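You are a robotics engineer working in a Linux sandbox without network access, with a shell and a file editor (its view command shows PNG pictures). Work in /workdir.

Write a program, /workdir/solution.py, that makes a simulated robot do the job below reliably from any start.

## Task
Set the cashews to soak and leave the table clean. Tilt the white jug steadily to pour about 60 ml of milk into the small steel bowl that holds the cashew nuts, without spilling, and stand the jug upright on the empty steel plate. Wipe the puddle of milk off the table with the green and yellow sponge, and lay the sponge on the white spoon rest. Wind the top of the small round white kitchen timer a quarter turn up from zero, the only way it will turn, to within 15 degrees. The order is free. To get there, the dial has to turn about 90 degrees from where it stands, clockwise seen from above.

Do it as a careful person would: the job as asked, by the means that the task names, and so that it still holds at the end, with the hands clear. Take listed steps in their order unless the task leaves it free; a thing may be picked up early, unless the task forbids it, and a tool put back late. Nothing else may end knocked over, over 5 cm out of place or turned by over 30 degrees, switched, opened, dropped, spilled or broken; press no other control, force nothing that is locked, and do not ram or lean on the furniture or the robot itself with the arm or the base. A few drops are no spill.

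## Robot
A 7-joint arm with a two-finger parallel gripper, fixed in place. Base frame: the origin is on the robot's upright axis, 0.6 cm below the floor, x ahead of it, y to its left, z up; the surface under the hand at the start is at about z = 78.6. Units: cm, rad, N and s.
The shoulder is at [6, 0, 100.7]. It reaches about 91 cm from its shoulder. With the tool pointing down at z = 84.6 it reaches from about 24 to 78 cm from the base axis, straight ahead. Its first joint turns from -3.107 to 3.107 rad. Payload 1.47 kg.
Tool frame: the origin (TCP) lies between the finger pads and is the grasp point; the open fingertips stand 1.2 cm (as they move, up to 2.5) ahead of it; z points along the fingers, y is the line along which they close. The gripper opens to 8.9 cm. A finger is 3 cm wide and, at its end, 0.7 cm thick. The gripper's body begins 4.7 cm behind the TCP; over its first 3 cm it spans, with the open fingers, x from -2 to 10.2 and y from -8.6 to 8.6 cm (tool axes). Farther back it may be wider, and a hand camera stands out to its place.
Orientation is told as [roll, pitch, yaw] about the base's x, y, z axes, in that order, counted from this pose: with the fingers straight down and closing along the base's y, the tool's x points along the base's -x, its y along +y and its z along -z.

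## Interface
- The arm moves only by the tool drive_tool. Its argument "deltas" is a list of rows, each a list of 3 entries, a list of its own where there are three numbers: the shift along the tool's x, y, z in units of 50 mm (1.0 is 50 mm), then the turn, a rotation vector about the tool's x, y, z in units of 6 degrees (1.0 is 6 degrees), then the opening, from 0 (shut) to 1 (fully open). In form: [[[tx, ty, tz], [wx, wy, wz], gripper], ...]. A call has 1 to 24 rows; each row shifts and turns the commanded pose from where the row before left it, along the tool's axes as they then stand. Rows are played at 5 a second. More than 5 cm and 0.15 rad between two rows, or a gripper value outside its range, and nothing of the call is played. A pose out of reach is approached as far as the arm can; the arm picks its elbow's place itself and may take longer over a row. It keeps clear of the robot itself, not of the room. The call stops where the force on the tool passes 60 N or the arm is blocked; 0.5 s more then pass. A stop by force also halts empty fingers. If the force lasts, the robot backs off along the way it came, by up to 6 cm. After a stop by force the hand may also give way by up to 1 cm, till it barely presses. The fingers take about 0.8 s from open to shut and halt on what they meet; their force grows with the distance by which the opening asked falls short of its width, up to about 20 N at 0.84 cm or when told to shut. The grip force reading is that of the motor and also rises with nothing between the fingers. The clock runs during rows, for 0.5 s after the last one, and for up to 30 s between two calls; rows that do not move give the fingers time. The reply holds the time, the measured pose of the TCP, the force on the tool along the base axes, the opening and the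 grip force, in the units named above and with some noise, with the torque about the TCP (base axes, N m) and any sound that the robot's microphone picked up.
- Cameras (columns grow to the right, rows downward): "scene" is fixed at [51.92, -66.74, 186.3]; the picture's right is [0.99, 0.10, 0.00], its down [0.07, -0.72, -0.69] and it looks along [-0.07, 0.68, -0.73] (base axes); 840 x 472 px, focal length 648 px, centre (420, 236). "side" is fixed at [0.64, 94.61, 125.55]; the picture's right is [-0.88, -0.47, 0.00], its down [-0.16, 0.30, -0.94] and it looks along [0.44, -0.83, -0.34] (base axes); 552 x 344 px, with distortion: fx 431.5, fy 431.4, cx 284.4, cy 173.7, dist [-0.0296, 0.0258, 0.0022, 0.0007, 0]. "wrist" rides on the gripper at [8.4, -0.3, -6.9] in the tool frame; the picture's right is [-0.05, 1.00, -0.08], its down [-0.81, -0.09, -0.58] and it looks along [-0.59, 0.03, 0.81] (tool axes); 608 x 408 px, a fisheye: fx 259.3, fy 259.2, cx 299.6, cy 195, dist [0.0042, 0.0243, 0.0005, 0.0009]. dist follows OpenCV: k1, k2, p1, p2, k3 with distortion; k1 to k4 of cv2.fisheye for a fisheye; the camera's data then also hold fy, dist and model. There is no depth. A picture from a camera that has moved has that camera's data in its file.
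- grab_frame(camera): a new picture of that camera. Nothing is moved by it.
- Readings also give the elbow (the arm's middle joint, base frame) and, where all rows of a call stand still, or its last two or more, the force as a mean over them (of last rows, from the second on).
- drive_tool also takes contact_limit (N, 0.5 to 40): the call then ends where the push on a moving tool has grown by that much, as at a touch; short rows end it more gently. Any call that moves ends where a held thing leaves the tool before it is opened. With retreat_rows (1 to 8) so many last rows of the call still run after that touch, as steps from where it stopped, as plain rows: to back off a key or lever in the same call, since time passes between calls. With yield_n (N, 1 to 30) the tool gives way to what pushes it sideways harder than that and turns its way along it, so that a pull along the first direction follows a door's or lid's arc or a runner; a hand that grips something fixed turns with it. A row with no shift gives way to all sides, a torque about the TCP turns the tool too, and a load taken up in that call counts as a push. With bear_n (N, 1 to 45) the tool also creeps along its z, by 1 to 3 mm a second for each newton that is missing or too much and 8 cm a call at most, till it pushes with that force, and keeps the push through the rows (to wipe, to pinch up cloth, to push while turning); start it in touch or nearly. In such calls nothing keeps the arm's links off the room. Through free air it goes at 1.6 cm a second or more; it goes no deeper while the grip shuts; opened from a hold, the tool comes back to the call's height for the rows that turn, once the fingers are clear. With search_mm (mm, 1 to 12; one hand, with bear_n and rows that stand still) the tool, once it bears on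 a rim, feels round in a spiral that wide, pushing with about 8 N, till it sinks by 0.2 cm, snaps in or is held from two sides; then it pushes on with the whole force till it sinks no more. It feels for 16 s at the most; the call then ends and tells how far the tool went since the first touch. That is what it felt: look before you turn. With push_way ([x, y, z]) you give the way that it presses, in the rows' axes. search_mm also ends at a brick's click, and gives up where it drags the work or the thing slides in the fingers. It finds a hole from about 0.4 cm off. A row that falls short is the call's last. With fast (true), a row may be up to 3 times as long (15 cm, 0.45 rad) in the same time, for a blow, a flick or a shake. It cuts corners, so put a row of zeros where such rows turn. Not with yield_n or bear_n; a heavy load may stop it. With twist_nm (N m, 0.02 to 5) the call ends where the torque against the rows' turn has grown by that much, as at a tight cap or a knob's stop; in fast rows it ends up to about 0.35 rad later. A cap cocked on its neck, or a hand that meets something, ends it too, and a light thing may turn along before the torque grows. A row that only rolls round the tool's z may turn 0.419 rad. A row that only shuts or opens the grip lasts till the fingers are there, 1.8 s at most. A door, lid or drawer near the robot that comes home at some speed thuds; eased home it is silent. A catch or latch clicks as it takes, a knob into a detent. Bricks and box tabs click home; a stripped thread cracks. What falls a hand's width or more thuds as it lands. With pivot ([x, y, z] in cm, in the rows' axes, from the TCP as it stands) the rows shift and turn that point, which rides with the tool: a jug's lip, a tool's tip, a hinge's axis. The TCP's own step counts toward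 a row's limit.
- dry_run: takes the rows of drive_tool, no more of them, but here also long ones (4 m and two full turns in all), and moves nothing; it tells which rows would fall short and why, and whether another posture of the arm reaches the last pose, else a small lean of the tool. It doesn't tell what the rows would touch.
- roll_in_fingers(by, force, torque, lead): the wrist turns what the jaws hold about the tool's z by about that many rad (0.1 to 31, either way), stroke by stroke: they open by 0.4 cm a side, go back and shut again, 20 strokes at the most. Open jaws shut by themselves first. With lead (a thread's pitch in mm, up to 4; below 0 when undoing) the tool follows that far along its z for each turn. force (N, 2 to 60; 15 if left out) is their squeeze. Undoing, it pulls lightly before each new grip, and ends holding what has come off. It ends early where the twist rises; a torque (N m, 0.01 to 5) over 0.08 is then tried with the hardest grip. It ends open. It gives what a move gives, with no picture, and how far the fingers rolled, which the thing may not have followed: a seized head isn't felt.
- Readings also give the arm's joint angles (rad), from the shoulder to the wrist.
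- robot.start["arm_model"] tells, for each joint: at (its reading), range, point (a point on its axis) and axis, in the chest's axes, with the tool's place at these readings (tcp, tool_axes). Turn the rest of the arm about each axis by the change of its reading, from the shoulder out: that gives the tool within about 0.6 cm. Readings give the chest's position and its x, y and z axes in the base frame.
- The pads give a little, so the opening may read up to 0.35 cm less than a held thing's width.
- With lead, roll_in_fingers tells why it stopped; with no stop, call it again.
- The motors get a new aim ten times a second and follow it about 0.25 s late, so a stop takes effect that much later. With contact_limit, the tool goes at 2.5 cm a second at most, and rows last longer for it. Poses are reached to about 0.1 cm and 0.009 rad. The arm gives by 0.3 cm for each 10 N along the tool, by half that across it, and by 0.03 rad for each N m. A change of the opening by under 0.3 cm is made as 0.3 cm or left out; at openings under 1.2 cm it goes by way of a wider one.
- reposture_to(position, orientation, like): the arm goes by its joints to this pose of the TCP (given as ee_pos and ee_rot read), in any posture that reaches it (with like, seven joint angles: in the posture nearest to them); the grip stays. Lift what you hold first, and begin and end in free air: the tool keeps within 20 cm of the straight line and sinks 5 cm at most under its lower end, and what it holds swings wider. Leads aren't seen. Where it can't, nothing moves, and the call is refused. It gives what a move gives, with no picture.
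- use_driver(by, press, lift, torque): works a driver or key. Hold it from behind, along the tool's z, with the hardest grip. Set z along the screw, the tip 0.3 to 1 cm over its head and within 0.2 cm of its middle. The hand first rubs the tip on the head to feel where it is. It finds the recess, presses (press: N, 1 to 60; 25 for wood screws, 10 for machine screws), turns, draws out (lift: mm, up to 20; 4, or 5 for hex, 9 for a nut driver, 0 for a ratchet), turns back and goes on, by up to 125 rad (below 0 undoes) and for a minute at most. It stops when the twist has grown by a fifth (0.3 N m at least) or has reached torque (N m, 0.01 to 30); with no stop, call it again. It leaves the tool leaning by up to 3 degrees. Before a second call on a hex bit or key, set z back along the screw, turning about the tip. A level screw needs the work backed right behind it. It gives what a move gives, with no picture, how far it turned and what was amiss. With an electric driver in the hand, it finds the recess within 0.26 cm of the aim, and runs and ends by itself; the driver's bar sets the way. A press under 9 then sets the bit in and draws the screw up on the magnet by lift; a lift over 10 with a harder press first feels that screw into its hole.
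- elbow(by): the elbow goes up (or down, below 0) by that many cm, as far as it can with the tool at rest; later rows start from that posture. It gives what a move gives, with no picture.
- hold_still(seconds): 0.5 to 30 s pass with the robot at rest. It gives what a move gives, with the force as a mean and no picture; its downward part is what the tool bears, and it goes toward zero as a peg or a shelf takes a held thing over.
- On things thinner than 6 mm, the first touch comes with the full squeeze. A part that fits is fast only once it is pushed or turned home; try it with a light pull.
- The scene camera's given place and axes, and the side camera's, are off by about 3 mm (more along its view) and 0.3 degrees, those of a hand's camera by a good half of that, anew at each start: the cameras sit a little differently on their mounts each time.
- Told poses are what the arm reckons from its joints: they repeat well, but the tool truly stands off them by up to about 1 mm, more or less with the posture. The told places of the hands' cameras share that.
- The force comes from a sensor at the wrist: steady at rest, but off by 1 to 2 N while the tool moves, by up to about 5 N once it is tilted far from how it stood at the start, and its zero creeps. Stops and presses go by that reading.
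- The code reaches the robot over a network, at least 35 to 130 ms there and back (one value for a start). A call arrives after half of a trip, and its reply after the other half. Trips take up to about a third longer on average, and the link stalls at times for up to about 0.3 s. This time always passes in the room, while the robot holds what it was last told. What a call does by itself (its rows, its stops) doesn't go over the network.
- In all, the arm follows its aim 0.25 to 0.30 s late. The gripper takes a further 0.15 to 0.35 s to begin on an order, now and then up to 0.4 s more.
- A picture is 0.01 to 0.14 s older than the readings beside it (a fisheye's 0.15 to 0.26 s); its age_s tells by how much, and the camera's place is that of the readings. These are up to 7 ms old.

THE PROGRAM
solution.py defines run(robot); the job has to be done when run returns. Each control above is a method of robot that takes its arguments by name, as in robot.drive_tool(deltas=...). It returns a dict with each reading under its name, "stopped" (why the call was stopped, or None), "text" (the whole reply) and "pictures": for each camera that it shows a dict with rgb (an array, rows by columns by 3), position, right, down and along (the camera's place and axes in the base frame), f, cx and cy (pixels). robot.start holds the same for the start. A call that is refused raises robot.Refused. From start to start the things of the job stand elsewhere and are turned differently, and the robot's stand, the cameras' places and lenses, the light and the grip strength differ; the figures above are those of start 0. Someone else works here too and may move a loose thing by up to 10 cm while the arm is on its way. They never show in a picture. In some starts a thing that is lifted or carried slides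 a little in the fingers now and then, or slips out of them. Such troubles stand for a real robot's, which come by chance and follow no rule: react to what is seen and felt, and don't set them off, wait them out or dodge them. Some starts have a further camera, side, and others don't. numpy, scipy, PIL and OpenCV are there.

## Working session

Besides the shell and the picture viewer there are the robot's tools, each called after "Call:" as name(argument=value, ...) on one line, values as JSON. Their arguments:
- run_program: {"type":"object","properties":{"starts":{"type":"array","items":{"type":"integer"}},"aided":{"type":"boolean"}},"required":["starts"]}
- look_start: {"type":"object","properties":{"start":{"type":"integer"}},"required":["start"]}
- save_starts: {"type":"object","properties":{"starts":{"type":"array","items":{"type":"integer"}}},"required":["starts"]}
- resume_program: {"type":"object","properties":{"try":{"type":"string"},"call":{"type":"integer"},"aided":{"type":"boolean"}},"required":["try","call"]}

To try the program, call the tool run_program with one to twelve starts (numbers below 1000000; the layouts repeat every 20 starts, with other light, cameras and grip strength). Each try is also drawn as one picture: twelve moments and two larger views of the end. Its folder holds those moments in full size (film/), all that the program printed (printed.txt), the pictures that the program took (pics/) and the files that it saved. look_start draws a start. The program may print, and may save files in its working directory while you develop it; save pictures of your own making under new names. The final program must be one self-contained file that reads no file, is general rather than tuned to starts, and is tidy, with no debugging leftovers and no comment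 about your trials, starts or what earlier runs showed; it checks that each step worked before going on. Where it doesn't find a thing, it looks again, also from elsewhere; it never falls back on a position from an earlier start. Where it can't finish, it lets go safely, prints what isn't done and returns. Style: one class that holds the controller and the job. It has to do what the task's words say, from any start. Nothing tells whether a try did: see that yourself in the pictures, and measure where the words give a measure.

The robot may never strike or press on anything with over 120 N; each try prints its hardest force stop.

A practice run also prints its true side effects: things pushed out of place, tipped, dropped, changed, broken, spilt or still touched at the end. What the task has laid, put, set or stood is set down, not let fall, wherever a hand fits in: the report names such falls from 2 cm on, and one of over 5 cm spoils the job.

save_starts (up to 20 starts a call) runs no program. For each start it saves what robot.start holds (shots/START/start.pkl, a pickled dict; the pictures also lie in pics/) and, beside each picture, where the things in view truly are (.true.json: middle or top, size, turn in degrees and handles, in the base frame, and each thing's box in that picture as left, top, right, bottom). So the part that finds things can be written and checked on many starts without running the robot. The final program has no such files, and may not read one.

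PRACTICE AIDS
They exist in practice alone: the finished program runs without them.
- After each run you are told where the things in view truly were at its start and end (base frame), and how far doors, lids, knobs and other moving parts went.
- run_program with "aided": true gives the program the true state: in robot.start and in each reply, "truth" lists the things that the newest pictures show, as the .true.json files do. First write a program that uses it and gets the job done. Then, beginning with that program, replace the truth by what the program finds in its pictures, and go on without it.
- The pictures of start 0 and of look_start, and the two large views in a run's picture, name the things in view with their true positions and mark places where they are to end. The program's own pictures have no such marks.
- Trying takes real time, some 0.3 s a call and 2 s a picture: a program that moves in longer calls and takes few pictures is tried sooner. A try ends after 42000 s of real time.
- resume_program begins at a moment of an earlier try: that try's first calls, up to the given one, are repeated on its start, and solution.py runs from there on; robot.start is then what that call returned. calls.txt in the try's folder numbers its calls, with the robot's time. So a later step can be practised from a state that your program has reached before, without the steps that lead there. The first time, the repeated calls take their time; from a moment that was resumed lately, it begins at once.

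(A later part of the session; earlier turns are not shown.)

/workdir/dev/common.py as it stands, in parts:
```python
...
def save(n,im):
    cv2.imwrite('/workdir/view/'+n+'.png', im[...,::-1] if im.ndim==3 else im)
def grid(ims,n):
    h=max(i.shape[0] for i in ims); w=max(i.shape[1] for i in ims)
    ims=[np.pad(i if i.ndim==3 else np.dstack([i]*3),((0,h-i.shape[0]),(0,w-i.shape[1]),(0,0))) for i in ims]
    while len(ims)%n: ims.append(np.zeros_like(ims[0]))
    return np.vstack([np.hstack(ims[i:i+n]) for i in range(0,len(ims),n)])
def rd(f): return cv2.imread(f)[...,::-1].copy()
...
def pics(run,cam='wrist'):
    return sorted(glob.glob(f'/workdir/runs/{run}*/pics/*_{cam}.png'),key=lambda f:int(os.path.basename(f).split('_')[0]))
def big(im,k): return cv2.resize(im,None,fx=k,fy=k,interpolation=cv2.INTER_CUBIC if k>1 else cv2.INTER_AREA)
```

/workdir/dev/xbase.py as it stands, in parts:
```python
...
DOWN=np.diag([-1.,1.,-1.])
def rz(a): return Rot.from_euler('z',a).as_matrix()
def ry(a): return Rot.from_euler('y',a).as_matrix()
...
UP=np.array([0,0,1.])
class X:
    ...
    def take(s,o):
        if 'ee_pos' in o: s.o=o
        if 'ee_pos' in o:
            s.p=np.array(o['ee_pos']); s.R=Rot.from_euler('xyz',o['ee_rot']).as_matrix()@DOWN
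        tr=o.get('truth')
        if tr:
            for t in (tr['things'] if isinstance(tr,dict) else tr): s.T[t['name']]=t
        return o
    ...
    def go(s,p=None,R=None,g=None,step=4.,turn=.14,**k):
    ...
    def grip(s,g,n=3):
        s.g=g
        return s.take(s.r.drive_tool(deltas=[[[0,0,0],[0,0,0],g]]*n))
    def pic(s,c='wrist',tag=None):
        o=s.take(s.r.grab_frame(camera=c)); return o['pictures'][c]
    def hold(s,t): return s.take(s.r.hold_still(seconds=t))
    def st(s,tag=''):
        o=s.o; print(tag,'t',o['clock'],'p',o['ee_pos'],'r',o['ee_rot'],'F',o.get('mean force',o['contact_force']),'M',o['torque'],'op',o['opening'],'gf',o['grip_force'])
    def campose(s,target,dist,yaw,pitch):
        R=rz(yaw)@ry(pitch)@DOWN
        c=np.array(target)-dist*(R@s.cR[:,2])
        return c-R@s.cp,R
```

Call:
run_program(starts=[0], aided=true)

```text
start 0: the program ran to its end; ended at 79 s after 64 calls; force stops 0; side effects: sponge is still touched; picture: runs/003_start0/film.png
truly, at the start (base frame, cm): milk jug middle [61.3, 1.1, 83.6], turned -166.0 degrees; cashew bowl middle [50.1, 13.7, 80.6], turned -180.0 degrees; steel serving plate middle [70.8, 27.8, 79.8], turned -42.0 degrees; sponge middle [38.4, 38.8, 80.2]; spoon rest middle [59.7, 42.2, 80.0], turned -149.0 degrees; dial middle [25.7, 32.6, 83.4], turned to 0.0 degrees (shut 0.0, open 355.0); kitchen timer middle [25.7, 32.6, 80.3], turned 8.0 degrees; cashew middle [47.9, 13.6, 79.4], turned -162.0 degrees; cashew middle [50.0, 15.8, 79.4], turned 112.0 degrees; cashew middle [49.6, 13.7, 79.4], turned -153.0 degrees; cashew middle [50.9, 14.1, 79.5], turned 24.0 degrees; cashew middle [50.1, 11.7, 79.4], turned -68.0 degrees; cashew middle [52.2, 13.8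, 79.4], turned 21.0 degrees; plantain slice middle [45.0, 48.1, 79.9]
truly, at the end (base frame, cm): milk jug middle [61.3, 1.1, 83.6], turned -166.0 degrees; cashew bowl middle [50.1, 13.7, 80.6], turned -180.0 degrees; steel serving plate middle [70.8, 27.8, 79.8], turned -42.0 degrees; sponge middle [56.5, 39.1, 82.0]; spoon rest middle [59.9, 41.9, 80.0], turned -149.0 degrees; dial middle [26.0, 32.5, 83.4], turned to 0.9 degrees (shut 0.0, open 355.0); plantain slice middle [52.0, 50.2, 79.8]; plantain slice middle [48.4, 49.9, 79.5]; plantain slice middle [45.0, 48.1, 79.9]; plantain slice middle [51.7, 53.4, 80.6]; plantain slice middle [44.7, 51.1, 80.3]; plantain slice middle [47.2, 53.5, 79.6]; yellow bowl middle [47.1, 53.7, 81.2], turned -45.0 degrees; plantain slice middle [51.4, 55.6, 79.6]; plantain slice middle [42.5, 53.1, 79.5]; plantain slice middle [46.8, 57.3, 80.1]
truly, parts that move: dial turns from 0 (shut) to 355 (open) degrees: 0 at the start, 0 to 1.3 on the way, 0.9 at the end
[0.0, 355.0]}
0.75 t 41.4 p [38.4, 38.74, 81.82] r [0.0, -0.005, 0.033] F [-0.11, -0.14, 0.19] M [0.03, -0.03, 0.0] op 6.69 gf 0.0
0.68 t 43.2 p [38.4, 38.77, 81.86] r [0.002, -0.005, 0.033] F [-0.07, -0.09, 1.26] M [0.03, -0.01, -0.01] op 6.08 gf 3.1
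0.64 t 44.6 p [38.4, 38.78, 81.9] r [0.002, -0.005, 0.033] F [0.05, -0.05, 2.19] M [0.03, -0.01, -0.02] op 5.89 gf 3.7
0.6 t 46.3 p [38.4, 38.79, 81.92] r [0.002, -0.005, 0.033] F [0.02, -0.17, 3.0] M [0.03, 0.01, -0.02] op 5.52 gf 5.6
0.56 t 47.7 p [38.39, 38.82, 81.98] r [-0.005, -0.005, 0.033] F [-0.06, -0.21, 3.55] M [0.06, -0.01, -0.01] op 5.25 gf 6.5
up t 50.6 p [38.44, 38.68, 90.03] r [0.003, 0.004, 0.04] F [-0.07, -0.01, 0.05] M [-0.01, -0.01, -0.02] op 5.2 gf 4.6
{'name': 'sponge', 'centre': [38.4, 38.6, 88.0], 'corners': [[42.7, 41.8, 86.7], [33.9, 41.5, 86.8], [34.1, 35.3, 86.8], [42.9, 35.6, 86.7]], 'top_z': 89.7}
STOP stopped in row 10: the force on the tool changed by as much as was asked; the commanded pose now lies on the row's line, as far along as the tool got
off 1.46 0.002 [39.5 21.5 80.6] [2.285, -1.669, -1.365, 2.361, -1.494, 1.785, -2.238]
touch t 56.2 p [39.56, 21.53, 82.06] r [-0.002, 0.0, 0.599] F [-0.2, -0.6, 2.4] M [0.04, 0.0, -0.01] op 5.25 gf 5.5
 t 57.4 p [39.56, 21.52, 82.06] r [-0.002, 0.0, 0.599] F [-0.35, -0.4, 2.46] M [0.03, -0.01, -0.01] op 5.25 gf 5.7
 t 60.6 p [39.47, 21.49, 82.12] r [0.004, 0.002, 0.598] F [-0.2, -0.1, 2.8] M [0.01, 0.01, -0.01] op 5.25 gf 5.9
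 t 62.6 p [36.41, 24.98, 81.99] r [-0.007, -0.004, 0.599] F [1.1, -1.6, 2.9] M [-0.01, -0.05, -0.02] op 5.25 gf 5.7
{'name': 'sponge', 'centre': [36.5, 24.6, 80.2], 'corners': [[38.4, 29.6, 81.4], [31.1, 24.7, 81.4], [34.6, 19.6, 79.0], [41.9, 24.6, 79.0]], 'top_z': 81.8}
off 1.09 0.008 [56. 40. 92.] [3.058, -1.215, -1.58, 1.279, -1.223, 1.662, -2.482]
off 1.2 0.005 [56. 40. 85.] [3.058, -1.306, -1.625, 1.311, -1.299, 1.585, -2.459]
STOP stopped in row 23: the force on the tool changed by as much as was asked; the commanded pose now lies on the row's line, as far along as the tool got
off 2.26 0.006 [56. 40. 81.] [3.063, -1.337, -1.66, 1.325, -1.326, 1.546, -2.447]
rest t 75.1 p [55.94, 39.9, 83.26] r [-0.005, 0.002, 0.539] F [-0.3, -0.1, 1.8] M [-0.01, -0.04, 0.0] op 5.2 gf 5.8
off 6.86 0.013 [56. 40. 92.] [3.056, -1.333, -1.614, 1.325, -1.335, 1.58, -2.438]
{'name': 'sponge', 'centre': [56.5, 39.1, 82.0], 'corners': [[58.8, 44.1, 82.8], [51.0, 39.6, 82.9], [54.1, 34.2, 81.1], [61.9, 38.6, 81.0]], 'top_z': 83.9}
```

```bash
cd /workdir/dev && head -22 ../runs/003_start0/printed.txt | cut -c1-400; python3 -c "
from common import *
f=pics('003'); print(len(f))
save('a',big(grid([rd(f[i]) for i in (1,3,4,6,8,9,10,11,12,14,15,16)],3),.9))"
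```

```text
off 0.51 0.011 [ 50. -10. 108.] [2.225, -1.628, -0.557, 1.682, -1.503, 2.583, -3.06]
off 14.9 1.324 [ 63.   -4.3 103.1] [2.323, -1.689, -0.459, 1.682, -1.6, 2.681, -3.06]
off 24.33 1.324 [63.  -4.3 88.1] [2.323, -1.689, -0.457, 1.682, -1.6, 2.681, -3.06]
[2.323, -1.689, -0.457, 1.682, -1.6, 2.681, -3.06]
off 14.11 1.324 [ 63.   -4.3 108.1] [2.323, -1.689, -0.457, 1.682, -1.6, 2.681, -3.06]
off 0.35 0.011 [25.7 32.6 95.4] [2.873, -1.614, -1.0, 2.238, -1.223, 2.046, -2.81]
at dial t 14.2 p [25.67, 32.52, 84.23] r [-0.007, 0.0, 1.7] F [0.0, -0.1, 0.2] M [0.01, 0.0, -0.01] op 8.88 gf 0.1
75 t 16.2 p [25.68, 32.53, 84.26] r [-0.007, -0.002, 1.7] F [-0.04, -0.09, 0.11] M [0.03, 0.0, -0.01] op 6.69 gf 0.1
grip t 18.2 p [25.68, 32.53, 84.27] r [-0.007, -0.002, 1.7] F [0.0, -0.1, 0.5] M [0.04, -0.06, -0.01] op 6.21 gf 20.3
1.3 t 19.9 p [25.69, 32.55, 84.32] r [0.004, 0.0, 1.44] F [-0.2, -0.1, 0.2] M [0.01, -0.05, -0.01] op 6.21 gf 20.0
1.2 t 21.3 p [25.69, 32.51, 84.3] r [-0.004, 0.0, 1.175] F [-0.2, 0.0, 0.1] M [0.02, -0.04, -0.01] op 6.21 gf 20.0
1.2 t 22.8 p [25.69, 32.5, 84.3] r [-0.004, 0.002, 0.915] F [-0.1, -0.1, 0.1] M [0.02, -0.03, 0.0] op 6.21 gf 20.0
1.1 t 24.2 p [25.72, 32.51, 84.32] r [0.002, 0.0, 0.656] F [0.2, -0.1, 0.4] M [-0.03, -0.03, -0.01] op 6.21 gf 19.5
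1.1 t 25.6 p [25.69, 32.55, 84.32] r [0.003, 0.002, 0.384] F [-0.2, 0.3, 0.1] M [-0.06, -0.03, -0.01] op 6.21 gf 19.9
1.1 t 27.1 p [25.68, 32.53, 84.31] r [-0.002, 0.002, 0.129] F [-0.4, 0.0, 0.2] M [-0.01, -0.03, -0.01] op 6.21 gf 19.9
{'name': 'dial', 'centre': [26.0, 32.5, 83.4], 'moves': 'turns', 'axis': [0.0, 0.0, -1.0], 'pivot': [26.0, 32.5, 82.5], 'now': 1.1, 'shut_open': [0.0, 355.0]} {'name': 'kitchen timer', 'centre': [26.0, 32.5, 80.3], 'size': [6.2, 6.2, 3.4], 'yaw': -80.0, 'tilt': 0, 'foot_top_z': [78.6, 82.1]}
{'name': 'dial', 'centre': [26.0, 32.5, 83.4], 'moves': 'turns', 'axis': [0.0, 0.0, -1.0], 'pivot': [26.0, 32.5, 82.5], 'now': 0.9, 'shut_open': [0.0, 355.0]}
0.75 t 41.4 p [38.4, 38.74, 81.82] r [0.0, -0.005, 0.033] F [-0.11, -0.14, 0.19] M [0.03, -0.03, 0.0] op 6.69 gf 0.0
0.68 t 43.2 p [38.4, 38.77, 81.86] r [0.002, -0.005, 0.033] F [-0.07, -0.09, 1.26] M [0.03, -0.01, -0.01] op 6.08 gf 3.1
0.64 t 44.6 p [38.4, 38.78, 81.9] r [0.002, -0.005, 0.033] F [0.05, -0.05, 2.19] M [0.03, -0.01, -0.02] op 5.89 gf 3.7
0.6 t 46.3 p [38.4, 38.79, 81.92] r [0.002, -0.005, 0.033] F [0.02, -0.17, 3.0] M [0.03, 0.01, -0.02] op 5.52 gf 5.6
0.56 t 47.7 p [38.39, 38.82, 81.98] r [-0.005, -0.005, 0.033] F [-0.06, -0.21, 3.55] M [0.06, -0.01, -0.01] op 5.25 gf 6.5
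18
```

View /workdir/view/a.png

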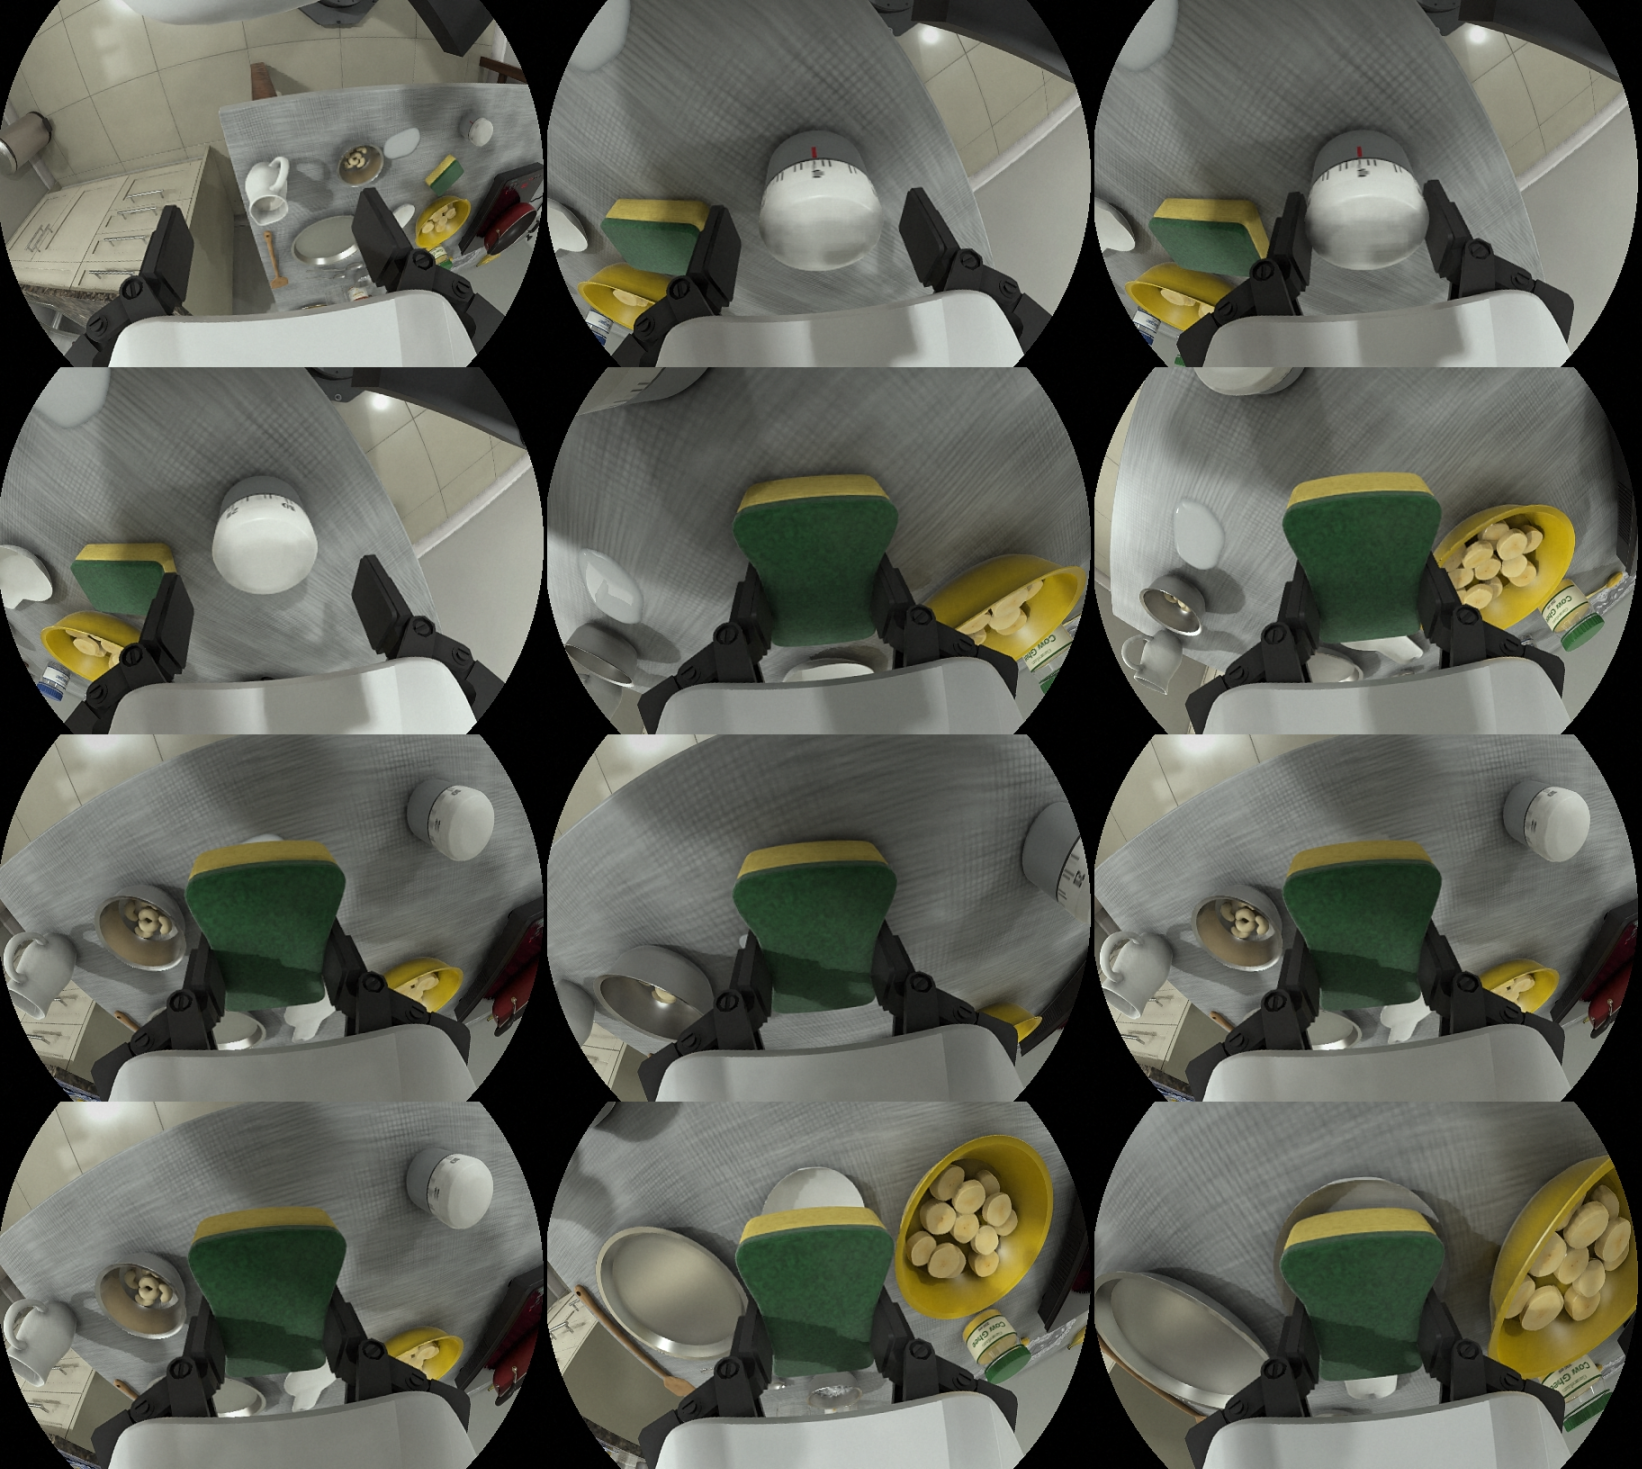

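```bash
cd /workdir && cat >> dev/xbase.py <<'E'
    def kin(s):
        m=s.r.start['arm_model']; s.at=np.array(m['at']); s.lim=np.array(m['range']); c=np.array(s.r.start['chest position'])
        s.pt=np.array(m['point'])+c; s.ax=np.array(m['axis']); s.ax/=np.linalg.norm(s.ax,axis=1)[:,None]
        s.tcp=np.array(m['tcp'])+c; s.tR=Rot.from_matrix(np.array(m['tool_axes']).T).as_matrix()
    def fk(s,q):
        Rs=Rot.from_rotvec(s.ax*(q-s.at)[:,None]).as_matrix()
        R=np.eye(3); t=np.zeros(3); P=np.zeros((7,3)); A=np.zeros((7,3))
        for i in range(7):
            P[i]=R@s.pt[i]+t; A[i]=R@s.ax[i]
            R=R@Rs[i]; t=P[i]-R@s.pt[i]
        p=R@s.tcp+t
        return p,R@s.tR,np.vstack([np.cross(A,p-P).T/30,A.T]),P
    def ik(s,p,R,q,n=60,home=None):
        q=np.array(q,float)
        for i in range(n):
            a,B,J,_=s.fk(q)
            e=np.r_[(p-a)/30,Rot.from_matrix(R@B.T).as_rotvec()]
            Ji=J.T@np.linalg.inv(J@J.T+1e-4*np.eye(6))
            d=Ji@e
            if home is not None and i<n-8:
                g=(home-q)*np.array([.15,0,.3,0,.1,0,0])+1.0*(np.maximum(0,s.lim[:,0]+.5-q)-np.maximum(0,q-s.lim[:,1]+.5))
                d=d+g-Ji@(J@g)
            q=np.clip(q+d*min(1,.4/max(1e-9,np.abs(d).max())),s.lim[:,0],s.lim[:,1])
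        return q,np.linalg.norm(e)
    def posture(s,p,R,q7=None):
        if not hasattr(s,'at'): s.kin()
        az=np.arctan2(p[1],p[0]-6); home=np.array([az,0,0,1.5,0,1.5,0]); best=None
        for w in ((-2.5,0,2.5) if q7 is None else (q7,)):
            h=home.copy(); h[6]=w
            q,e=s.ik(p,R,h,home=home)
            m=np.minimum(q-s.lim[:,0],s.lim[:,1]-q)
            c=e*100+np.abs(q-home)[[0,2,4]].sum()+10*np.maximum(0,.4-m).sum()
            if best is None or c<best[0]: best=(c,q,e)
        return best[1],best[2]
    def jump(s,p,R,q7=None):
        p=np.array(p,float); q,e=s.posture(p,R,q7)
        try:
            o=s.take(s.r.reposture_to(position=p.tolist(),orientation=Rot.from_matrix(R@DOWN).as_euler('xyz').tolist(),like=q.tolist()))
        except s.r.Refused as x:
            print('REFUSED',x,q.round(2),e); return False
        d=np.abs(np.array(o['joint angles'])-q).max()
        if d>.05 or o['stopped']: print('jump',q.round(2),e,o['joint angles'],o['stopped'])
        return True
E
cat > dev/e3.py <<'E'
def run(robot):
    s=X(robot)
    j=s.T['milk jug']; c=np.array(j['centre']); z0=j['foot_top_z'][0]
    a=np.radians(j['yaw'])-np.pi/2
    p,R=s.campose(c+[0,0,.5],20,a,-0.6)
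    s.jump(p+[0,0,20],R); s.st(s.o['joint angles']); s.go(p,R); s.pic(); s.go(p+[0,0,-3],R); s.pic();  s.st(s.o['joint angles'])
    s.go(p+[0,0,20],R)
    # timer
    c=np.array(s.T['dial']['centre'])
    a=np.arctan2(c[1],c[0]-6)+np.pi+.8
    R=rz(a)@DOWN
    s.jump(c+[0,0,14],R); s.st(s.o['joint angles']); s.go(c+[0,0,4],R); s.pic()
    s.go([c[0],c[1],z0+5.9],R,step=1); s.st('at dial'); s.pic()
    s.grip(.75); s.st('75');s.grip(0.55,5); s.st('grip'); s.pic(); s.pic('side')
    for F in (3,6,9,12,15,18):
        s.take(robot.drive_tool(deltas=[[[0,0,0],[0,0,0],s.g]]*5+[[[0,0,0],[0,0,.5],s.g]]*5,bear_n=F)); s.st((F,s.o['stopped'])); s.pic(); print(s.T['dial']['now'],s.T['kitchen timer']['yaw']); 
    print(s.o['text'])
    s.grip(1,5); s.st(); s.go(c+[0,0,4]); s.pic(); print(s.T['dial']['now'])
    s.go(c+[0,0,15])
    # jug
    a=np.radians(j['yaw']); h=np.array([np.cos(a),np.sin(a),0]); c=np.array(j['centre'])-1.8*h; c[2]=z0
    R=rz(a+np.pi)@DOWN
    s.jump(c+[0,0,22],R); s.st(s.o['joint angles']); s.pic()
    s.go(c+[0,0,14]-8.4*h,R); s.pic();s.go(c+[0,0,14]-4*h,R); s.pic()
    s.go(c+[0,0,14],R); s.pic()
    for z in (11,10,9,8,7,6.2):
        s.go(c+[0,0,z],R,step=1); s.grip(.85); s.grip(.5,5); s.st(z); s.pic(); print(s.T['milk jug']); s.grip(1)
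    s.go(c+[0,0,16],R); s.pic('side')
E
cat dev/xbase.py dev/e3.py > solution.py
```

```text
(no output)
```

Call:
run_program(starts=[0], aided=true)

```text
start 0: the program ran to its end; ended at 91 s after 71 calls; force stops 0; side effects: none; picture: runs/004_start0/film.png
truly, at the start (base frame, cm): milk jug middle [61.3, 1.1, 83.6], turned -166.0 degrees; cashew bowl middle [50.1, 13.7, 80.6], turned -180.0 degrees; steel serving plate middle [70.8, 27.8, 79.8], turned -42.0 degrees; sponge middle [38.4, 38.8, 80.2]; spoon rest middle [59.7, 42.2, 80.0], turned -149.0 degrees; dial middle [25.7, 32.6, 83.4], turned to 0.0 degrees (shut 0.0, open 355.0); kitchen timer middle [25.7, 32.6, 80.3], turned 8.0 degrees; cashew middle [47.9, 13.6, 79.4], turned -162.0 degrees; cashew middle [50.0, 15.8, 79.4], turned 112.0 degrees; cashew middle [49.6, 13.7, 79.4], turned -153.0 degrees; cashew middle [50.9, 14.1, 79.5], turned 24.0 degrees; cashew middle [50.1, 11.7, 79.4], turned -68.0 degrees; cashew middle [52.2, 13.8, 79.4], turned 21.0 degrees; plantain slice middle [45.0, 48.1, 79.9]
truly, at the end (base frame, cm): milk jug middle [61.3, 0.9, 83.6], turned -166.0 degrees; cashew bowl middle [50.1, 13.7, 80.6], turned -180.0 degrees; steel serving plate middle [70.8, 27.8, 79.8], turned -42.0 degrees; sponge middle [38.4, 38.8, 80.2]; spoon rest middle [59.7, 42.2, 80.0], turned -149.0 degrees; dial middle [26.0, 32.9, 83.4], turned to 56.0 degrees (shut 0.0, open 355.0); cashew middle [52.2, 13.8, 79.4], turned 21.0 degrees; cashew middle [50.1, 11.7, 79.4], turned -68.0 degrees; cashew middle [50.9, 14.1, 79.5], turned 24.0 degrees; cashew middle [49.6, 13.7, 79.4], turned -153.0 degrees; cashew middle [50.0, 15.8, 79.4], turned 112.0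 degrees; cashew middle [47.9, 13.6, 79.4], turned -162.0 degrees; wooden spatula middle [87.0, 22.0, 79.1], turned 44.0 degrees
truly, parts that move: dial turns from 0 (shut) to 355 (open) degrees: 0 at the start, 0 to 61.7 on the way, 56 at the end
M [-0.05, -0.02, 0.03] op 6.16 gf 19.9
61.7 -20.0
clock: 36.0
ee_pos: [25.86, 32.93, 84.34]
ee_rot: [-0.005, 0.012, -2.878]
contact_force: [-1.2, -1.1, 16.9]
torque: [-0.05, -0.02, 0.03]
opening: 6.16
grip_force: 19.9
joint angles: [0.883, -0.086, 0.148, 2.534, 0.012, 0.681, 0.759]
elbow: [7.11, 2.6, 130.31]
joints allow a turn about the tool's z of: [2.269, -3.84]
chest position: [-0.01, -0.02, 100.7]
chest axes: [[1.0, 0.0, 0.0002], [0.0, 1.0, 0.0002], [-0.0002, -0.0002, 1.0]]
 t 38.8 p [25.84, 32.92, 84.34] r [-0.005, 0.012, -2.88] F [-0.17, -0.03, 0.36] M [-0.01, -0.04, -0.01] op 8.88 gf 0.0
off 1.01 0.012 [25.7 32.6 87.4] [0.88, -0.152, 0.148, 2.525, 0.028, 0.766, 0.744]
61.1
[0.183, 0.33, -0.194, 1.513, 0.068, 1.306, 2.882] t 44.2 p [63.01, 1.44, 100.52] r [0.003, -0.002, 0.242] F [0.0, 0.2, 0.1] M [-0.04, 0.0, 0.0] op 8.88 gf 0.1
11 t 54.8 p [63.01, 1.48, 89.61] r [0.0, -0.002, 0.244] F [0.05, 0.07, 0.43] M [0.0, 0.02, 0.0] op 6.21 gf 19.9
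{'name': 'milk jug', 'centre': [61.3, 0.9, 83.6], 'size': [11.5, 7.5, 10.0], 'yaw': -166.0, 'tilt': 0, 'foot_top_z': [78.6, 88.6], 'handles': [[56.1, -0.4, 84.9]]}
10 t 61.3 p [63.08, 1.57, 88.57] r [0.0, 0.005, 0.244] F [0.07, -0.07, 0.4] M [0.12, 0.0, -0.01] op 6.21 gf 21.0
{'name': 'milk jug', 'centre': [61.3, 1.0, 83.6], 'size': [11.5, 7.5, 10.0], 'yaw': -166.0, 'tilt': 0, 'foot_top_z': [78.6, 88.6], 'handles': [[56.1, -0.3, 84.9]]}
9 t 67.7 p [63.04, 1.49, 87.59] r [0.0, 0.0, 0.244] F [-0.1, 0.23, 0.47] M [-0.05, -0.11, 0.01] op 6.16 gf 19.7
{'name': 'milk jug', 'centre': [61.3, 0.9, 83.6], 'size': [11.5, 7.5, 10.0], 'yaw': -166.0, 'tilt': 0, 'foot_top_z': [78.6, 88.6], 'handles': [[56.1, -0.4, 84.9]]}
8 t 74.3 p [63.09, 1.52, 86.6] r [0.0, 0.0, 0.246] F [0.05, -0.12, 0.4] M [0.11, 0.05, 0.0] op 6.53 gf 19.8
{'name': 'milk jug', 'centre': [61.3, 0.9, 83.6], 'size': [11.5, 7.5, 10.0], 'yaw': -166.0, 'tilt': 0, 'foot_top_z': [78.6, 88.6], 'handles': [[56.1, -0.4, 84.9]]}
7 t 81.4 p [63.06, 1.6, 85.68] r [0.0, -0.001, 0.237] F [0.14, -0.18, 0.55] M [0.1, 0.01, 0.0] op 6.88 gf 20.0
{'name': 'milk jug', 'centre': [61.3, 1.0, 83.6], 'size': [11.5, 7.5, 10.0], 'yaw': -166.0, 'tilt': 0, 'foot_top_z': [78.6, 88.6], 'handles': [[56.1, -0.3, 84.9]]}
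6.2 t 87.8 p [62.96, 1.51, 84.8] r [0.0, 0.0, 0.246] F [0.24, 0.07, 0.38] M [-0.07, -0.05, 0.0] op 7.2 gf 20.0
{'name': 'milk jug', 'centre': [61.3, 0.9, 83.6], 'size': [11.5, 7.5, 10.0], 'yaw': -166.0, 'tilt': 0, 'foot_top_z': [78.6, 88.6], 'handles': [[56.1, -0.4, 84.9]]}
```

```bash
cd /workdir/dev && head -19 ../runs/004_start0/printed.txt | cut -c1-300; python3 -c "
from common import *
f=pics('004'); print(len(f))
g=pics('004','side')
save('a',grid([rd(f[2]),rd(f[11]),rd(f[14]),rd(f[16]),rd(f[19]),rd(f[22])],3))"
```

```text
jump [-0.37  0.87  0.09  0.45  0.51  2.1   1.22] 2.586576576103713e-11 [-0.353, 0.848, 0.007, 0.489, 0.571, 2.094, 1.201] None
[-0.353, 0.848, 0.007, 0.489, 0.571, 2.094, 1.201] t 4.9 p [63.54, -6.44, 109.81] r [0.0, -0.604, 1.811] F [-0.1, -0.2, 0.0] M [0.02, -0.02, -0.02] op 8.88 gf 0.1
[-0.323, 0.721, 0.021, 1.344, 0.49, 1.442, 0.864] t 7.7 p [63.51, -6.47, 86.66] r [0.005, -0.598, 1.815] F [0.1, -0.2, -0.1] M [0.04, 0.02, 0.01] op 8.88 gf 0.2
[1.004, -0.304, 0.023, 2.33, 0.003, 1.114, -0.808] t 12.8 p [25.68, 32.59, 97.45] r [0.004, -0.002, -1.309] F [0.1, 0.1, 0.1] M [0.0, 0.02, -0.01] op 8.88 gf 0.2
at dial t 15.4 p [25.68, 32.52, 84.41] r [0.0, -0.002, -1.313] F [-0.2, -0.1, 0.2] M [0.01, -0.05, -0.02] op 8.88 gf 0.0
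75 t 17.4 p [25.67, 32.58, 84.45] r [0.002, -0.002, -1.311] F [-0.09, -0.1, 0.28] M [0.02, -0.04, -0.02] op 6.69 gf 0.1
grip t 19.4 p [25.67, 32.58, 84.46] r [0.002, -0.002, -1.311] F [-0.06, -0.11, 0.52] M [0.05, -0.05, -0.03] op 6.16 gf 20.0
(3, None) t 22.2 p [25.7, 32.63, 84.47] r [0.002, 0.002, -1.573] F [0.4, -0.1, 3.0] M [-0.01, -0.11, -0.01] op 6.16 gf 19.9
3.7 -3.0
(6, None) t 25.0 p [25.77, 32.67, 84.45] r [0.004, 0.003, -1.838] F [-1.0, -0.4, 7.3] M [0.13, 0.08, 0.03] op 6.16 gf 20.2
8.9 -13.0
(9, None) t 27.7 p [25.8, 32.7, 84.44] r [0.002, 0.004, -2.098] F [0.1, -0.1, 8.0] M [-0.13, -0.24, 0.01] op 6.16 gf 19.9
18.2 -19.0
(12, None) t 30.5 p [25.83, 32.84, 84.44] r [0.0, 0.005, -2.354] F [-0.7, -0.2, 11.0] M [-0.15, -0.19, 0.03] op 6.16 gf 19.5
31.7 -20.0
(15, None) t 33.2 p [25.82, 32.89, 84.42] r [-0.002, 0.014, -2.622] F [-1.3, 0.1, 14.7] M [0.01, 0.01, 0.03] op 6.16 gf 19.8
46.9 -20.0
(18, None) t 36.0 p [25.86, 32.93, 84.34] r [-0.005, 0.012, -2.878] F [-1.2, -1.1, 16.9] M [-0.05, -0.02, 0.03] op 6.16 gf 19.9
61.7 -20.0
23
```

View /workdir/view/a.png

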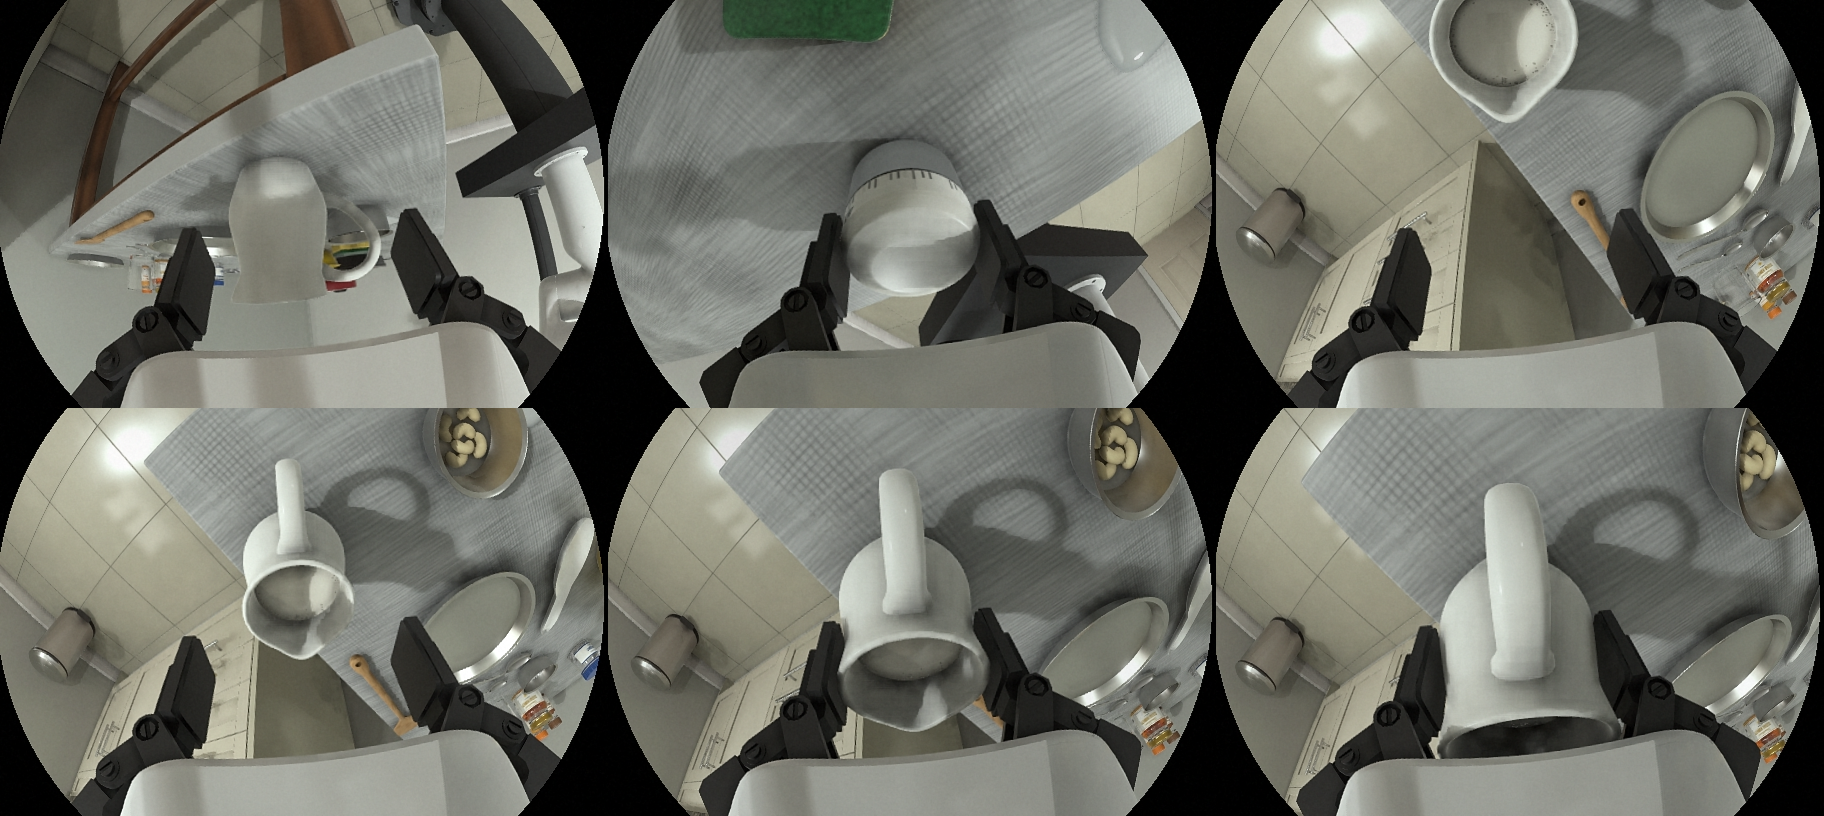

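```bash
cd /workdir/dev && cat >> common.py <<'E'
def project(cam,P):
    d=np.asarray(P,float)-cam['position']
    x,y,z=d@cam['right'],d@cam['down'],d@cam['along']
    if cam.get('model')=='fisheye':
        r=np.hypot(x,y)+1e-9; t=np.arctan2(r,z); k=cam['dist']; t2=t*t
        s=t*(1+t2*(k[0]+t2*(k[1]+t2*(k[2]+t2*k[3]))))/r
        u,v=x*s,y*s
    else:
        z=np.maximum(z,1e-3); u,v=x/z,y/z
        if 'dist' in cam:
            k1,k2,p1,p2,k3=cam['dist']; r=u*u+v*v; g=1+r*(k1+r*(k2+r*k3))
            u,v=u*g+2*p1*u*v+p2*(r+2*u*u),v*g+p1*(r+2*v*v)+2*p2*u*v
    return np.stack([cam['f']*u+cam['cx'],cam.get('fy',cam['f'])*v+cam['cy']],-1)
def plane(cam,o,ex,ey,xr,yr,res):
    X,Y=np.meshgrid(np.arange(xr[0],xr[1],res),np.arange(yr[1],yr[0],-res))
    P=np.array(o)+X[...,None]*np.array(ex)+Y[...,None]*np.array(ey)
    uv=project(cam,P).astype(np.float32)
    return cv2.remap(cam['rgb'],uv[...,0],uv[...,1],cv2.INTER_CUBIC)
def ticks(im,xr,yr,res):
    im=im.copy()
    for x in range(int(np.ceil(xr[0])),int(xr[1])+1):
        for y in range(int(np.ceil(yr[0])),int(yr[1])+1):
            cv2.circle(im,(int(round((x-xr[0])/res)),int(round((yr[1]-y)/res))),1 if x%5 or y%5 else 3,(255,0,0),-1)
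    return im
E
python3 -c "
from common import *
f=pics('004')
a=np.radians(-166);h=np.array([np.cos(a),np.sin(a),0]);c=np.array([61.3,1.1,78.6])-1.8*h
n=np.cross([0,0,1],h)
A=ticks(plane(pic(f[2]),c,h,[0,0,1],(-6,9),(-1,12),.02),(-6,9),(-1,12),.02)
B=ticks(plane(pic(f[13]),c+[0,0,10],h,n,(-6,9),(-6.5,6.5),.02),(-6,9),(-6.5,6.5),.02)
C=ticks(plane(pic(f[14]),c+[0,0,10],h,n,(-6,9),(-6.5,6.5),.02),(-6,9),(-6.5,6.5),.02)
D=ticks(plane(pic(f[15]),c+[0,0,10],h,n,(-6,9),(-6.5,6.5),.02),(-6,9),(-6.5,6.5),.02)
save('a',grid([A,B,C,D],2))"
```

```text
(no output)
```

View /workdir/view/a.png

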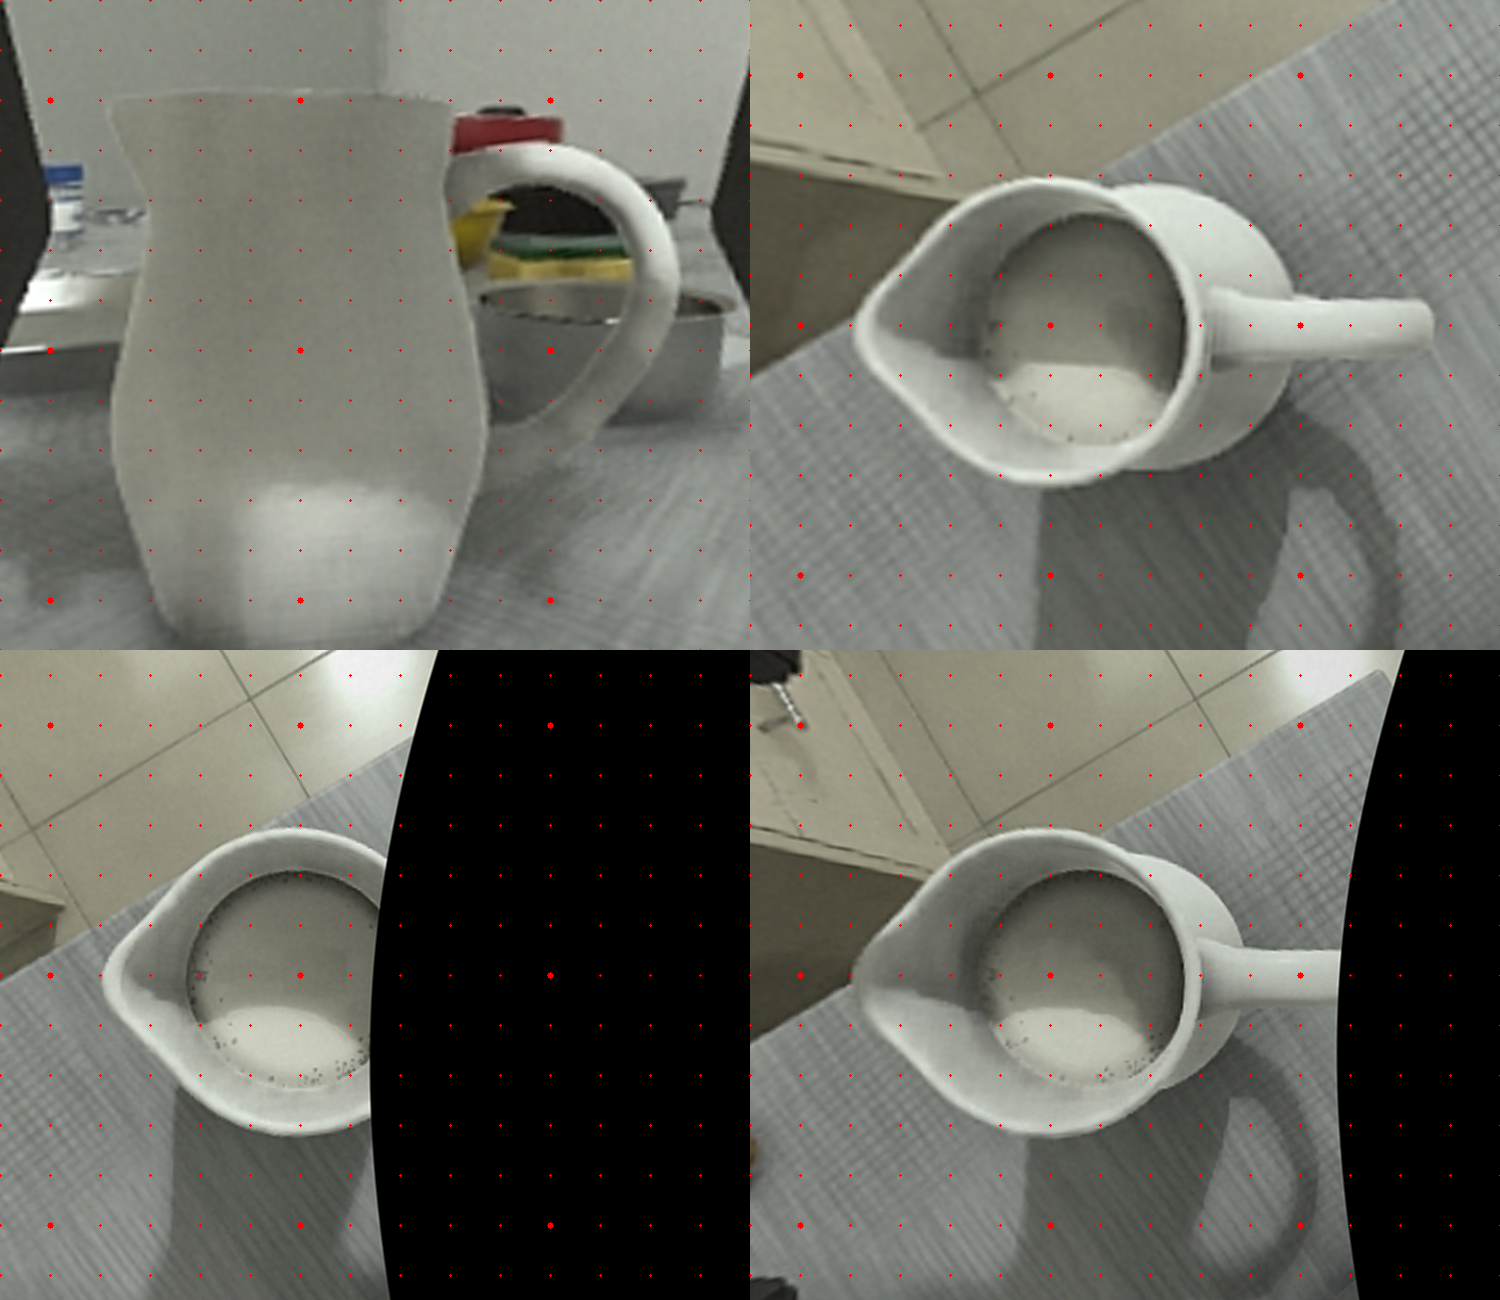

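```bash
cd /workdir && cat > dev/e4.py <<'E'
def run(robot):
    s=X(robot)
    j=s.T['milk jug']; z0=j['foot_top_z'][0]
    a=np.radians(j['yaw']); h=np.array([np.cos(a),np.sin(a),0]); c=np.array(j['centre'])-1.83*h; c[2]=z0
    b=np.array(s.T['cashew bowl']['centre']); b[2]=z0
    pl=np.array(s.T['steel serving plate']['centre']); pl[2]=z0
    R=rz(a+np.pi)@DOWN
    def weigh(tag,n=4):
        F=[s.hold(1.5)['mean force'] for i in range(n)]; print(tag,np.mean(F,0).round(3),np.std(F,0).round(3),s.o['torque'],s.o['opening'])
    s.jump(c+[0,0,22],R,2.5); s.pic()
    s.go(c+[0,0,14],R); weigh('empty')
    G=8.7
    s.go(c+[0,0,G],R,step=1); s.grip(.8); s.grip(.5,5); s.st(); s.pic()
    s.go(c+[0,0,G+7],R,step=1); weigh('full'); s.pic(); print(s.T['milk jug'])
    yaw=3.0; d=np.array([np.cos(yaw),np.sin(yaw),0]); lip=np.array([-3.9,0,G-10])
    def pose(t):
        R=rz(yaw)@ry(np.radians(t))@DOWN
        L=b-1.5*d+UP*np.interp(t,[0,20,35,55,80],[16,13,10.5,8,7])
        return L-R@lip,R
    s.go(*pose(0),step=1.5,turn=.1); weigh('full'); s.pic(); print(s.o['joint angles'])
    for t in (15,25,30,33,36,39,42,45,48,51,54,57):
        s.go(*pose(t),step=1,turn=.05 if t<31 else .012); weigh(t,2); s.pic(); s.pic('scene'); print('   ',s.T['milk jug']['tilt'],s.o['text'].count('\n'))
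    print(s.o['text'])
    for t in (45,30,15,0):
        s.go(*pose(t),step=1,turn=.05); s.pic()
    weigh('after'); s.pic('scene'); print(s.T['milk jug'],s.T['cashew bowl'])
    s.go(pl+[0,0,G+6],rz(yaw)@DOWN,step=1.5); s.st(s.o['joint angles']); weigh('after')
    s.go(pl+[0,0,G+1.5],rz(yaw)@DOWN,step=1)
    s.go(pl+[0,0,G-.5],rz(yaw)@DOWN,step=.1,contact_limit=3); s.st(); s.pic();  print(s.T['milk jug'])
    s.grip(1); s.go(s.p+[0,0,6],step=1); weigh('empty'); s.pic(); print(s.T['milk jug'])
    s.go(b+[0,0,18]+d*4); s.pic(); s.go(b+[0,0,9]+d*3); s.pic(); s.pic('scene')
E
cat dev/xbase.py dev/e4.py > solution.py
```

```text
(no output)
```

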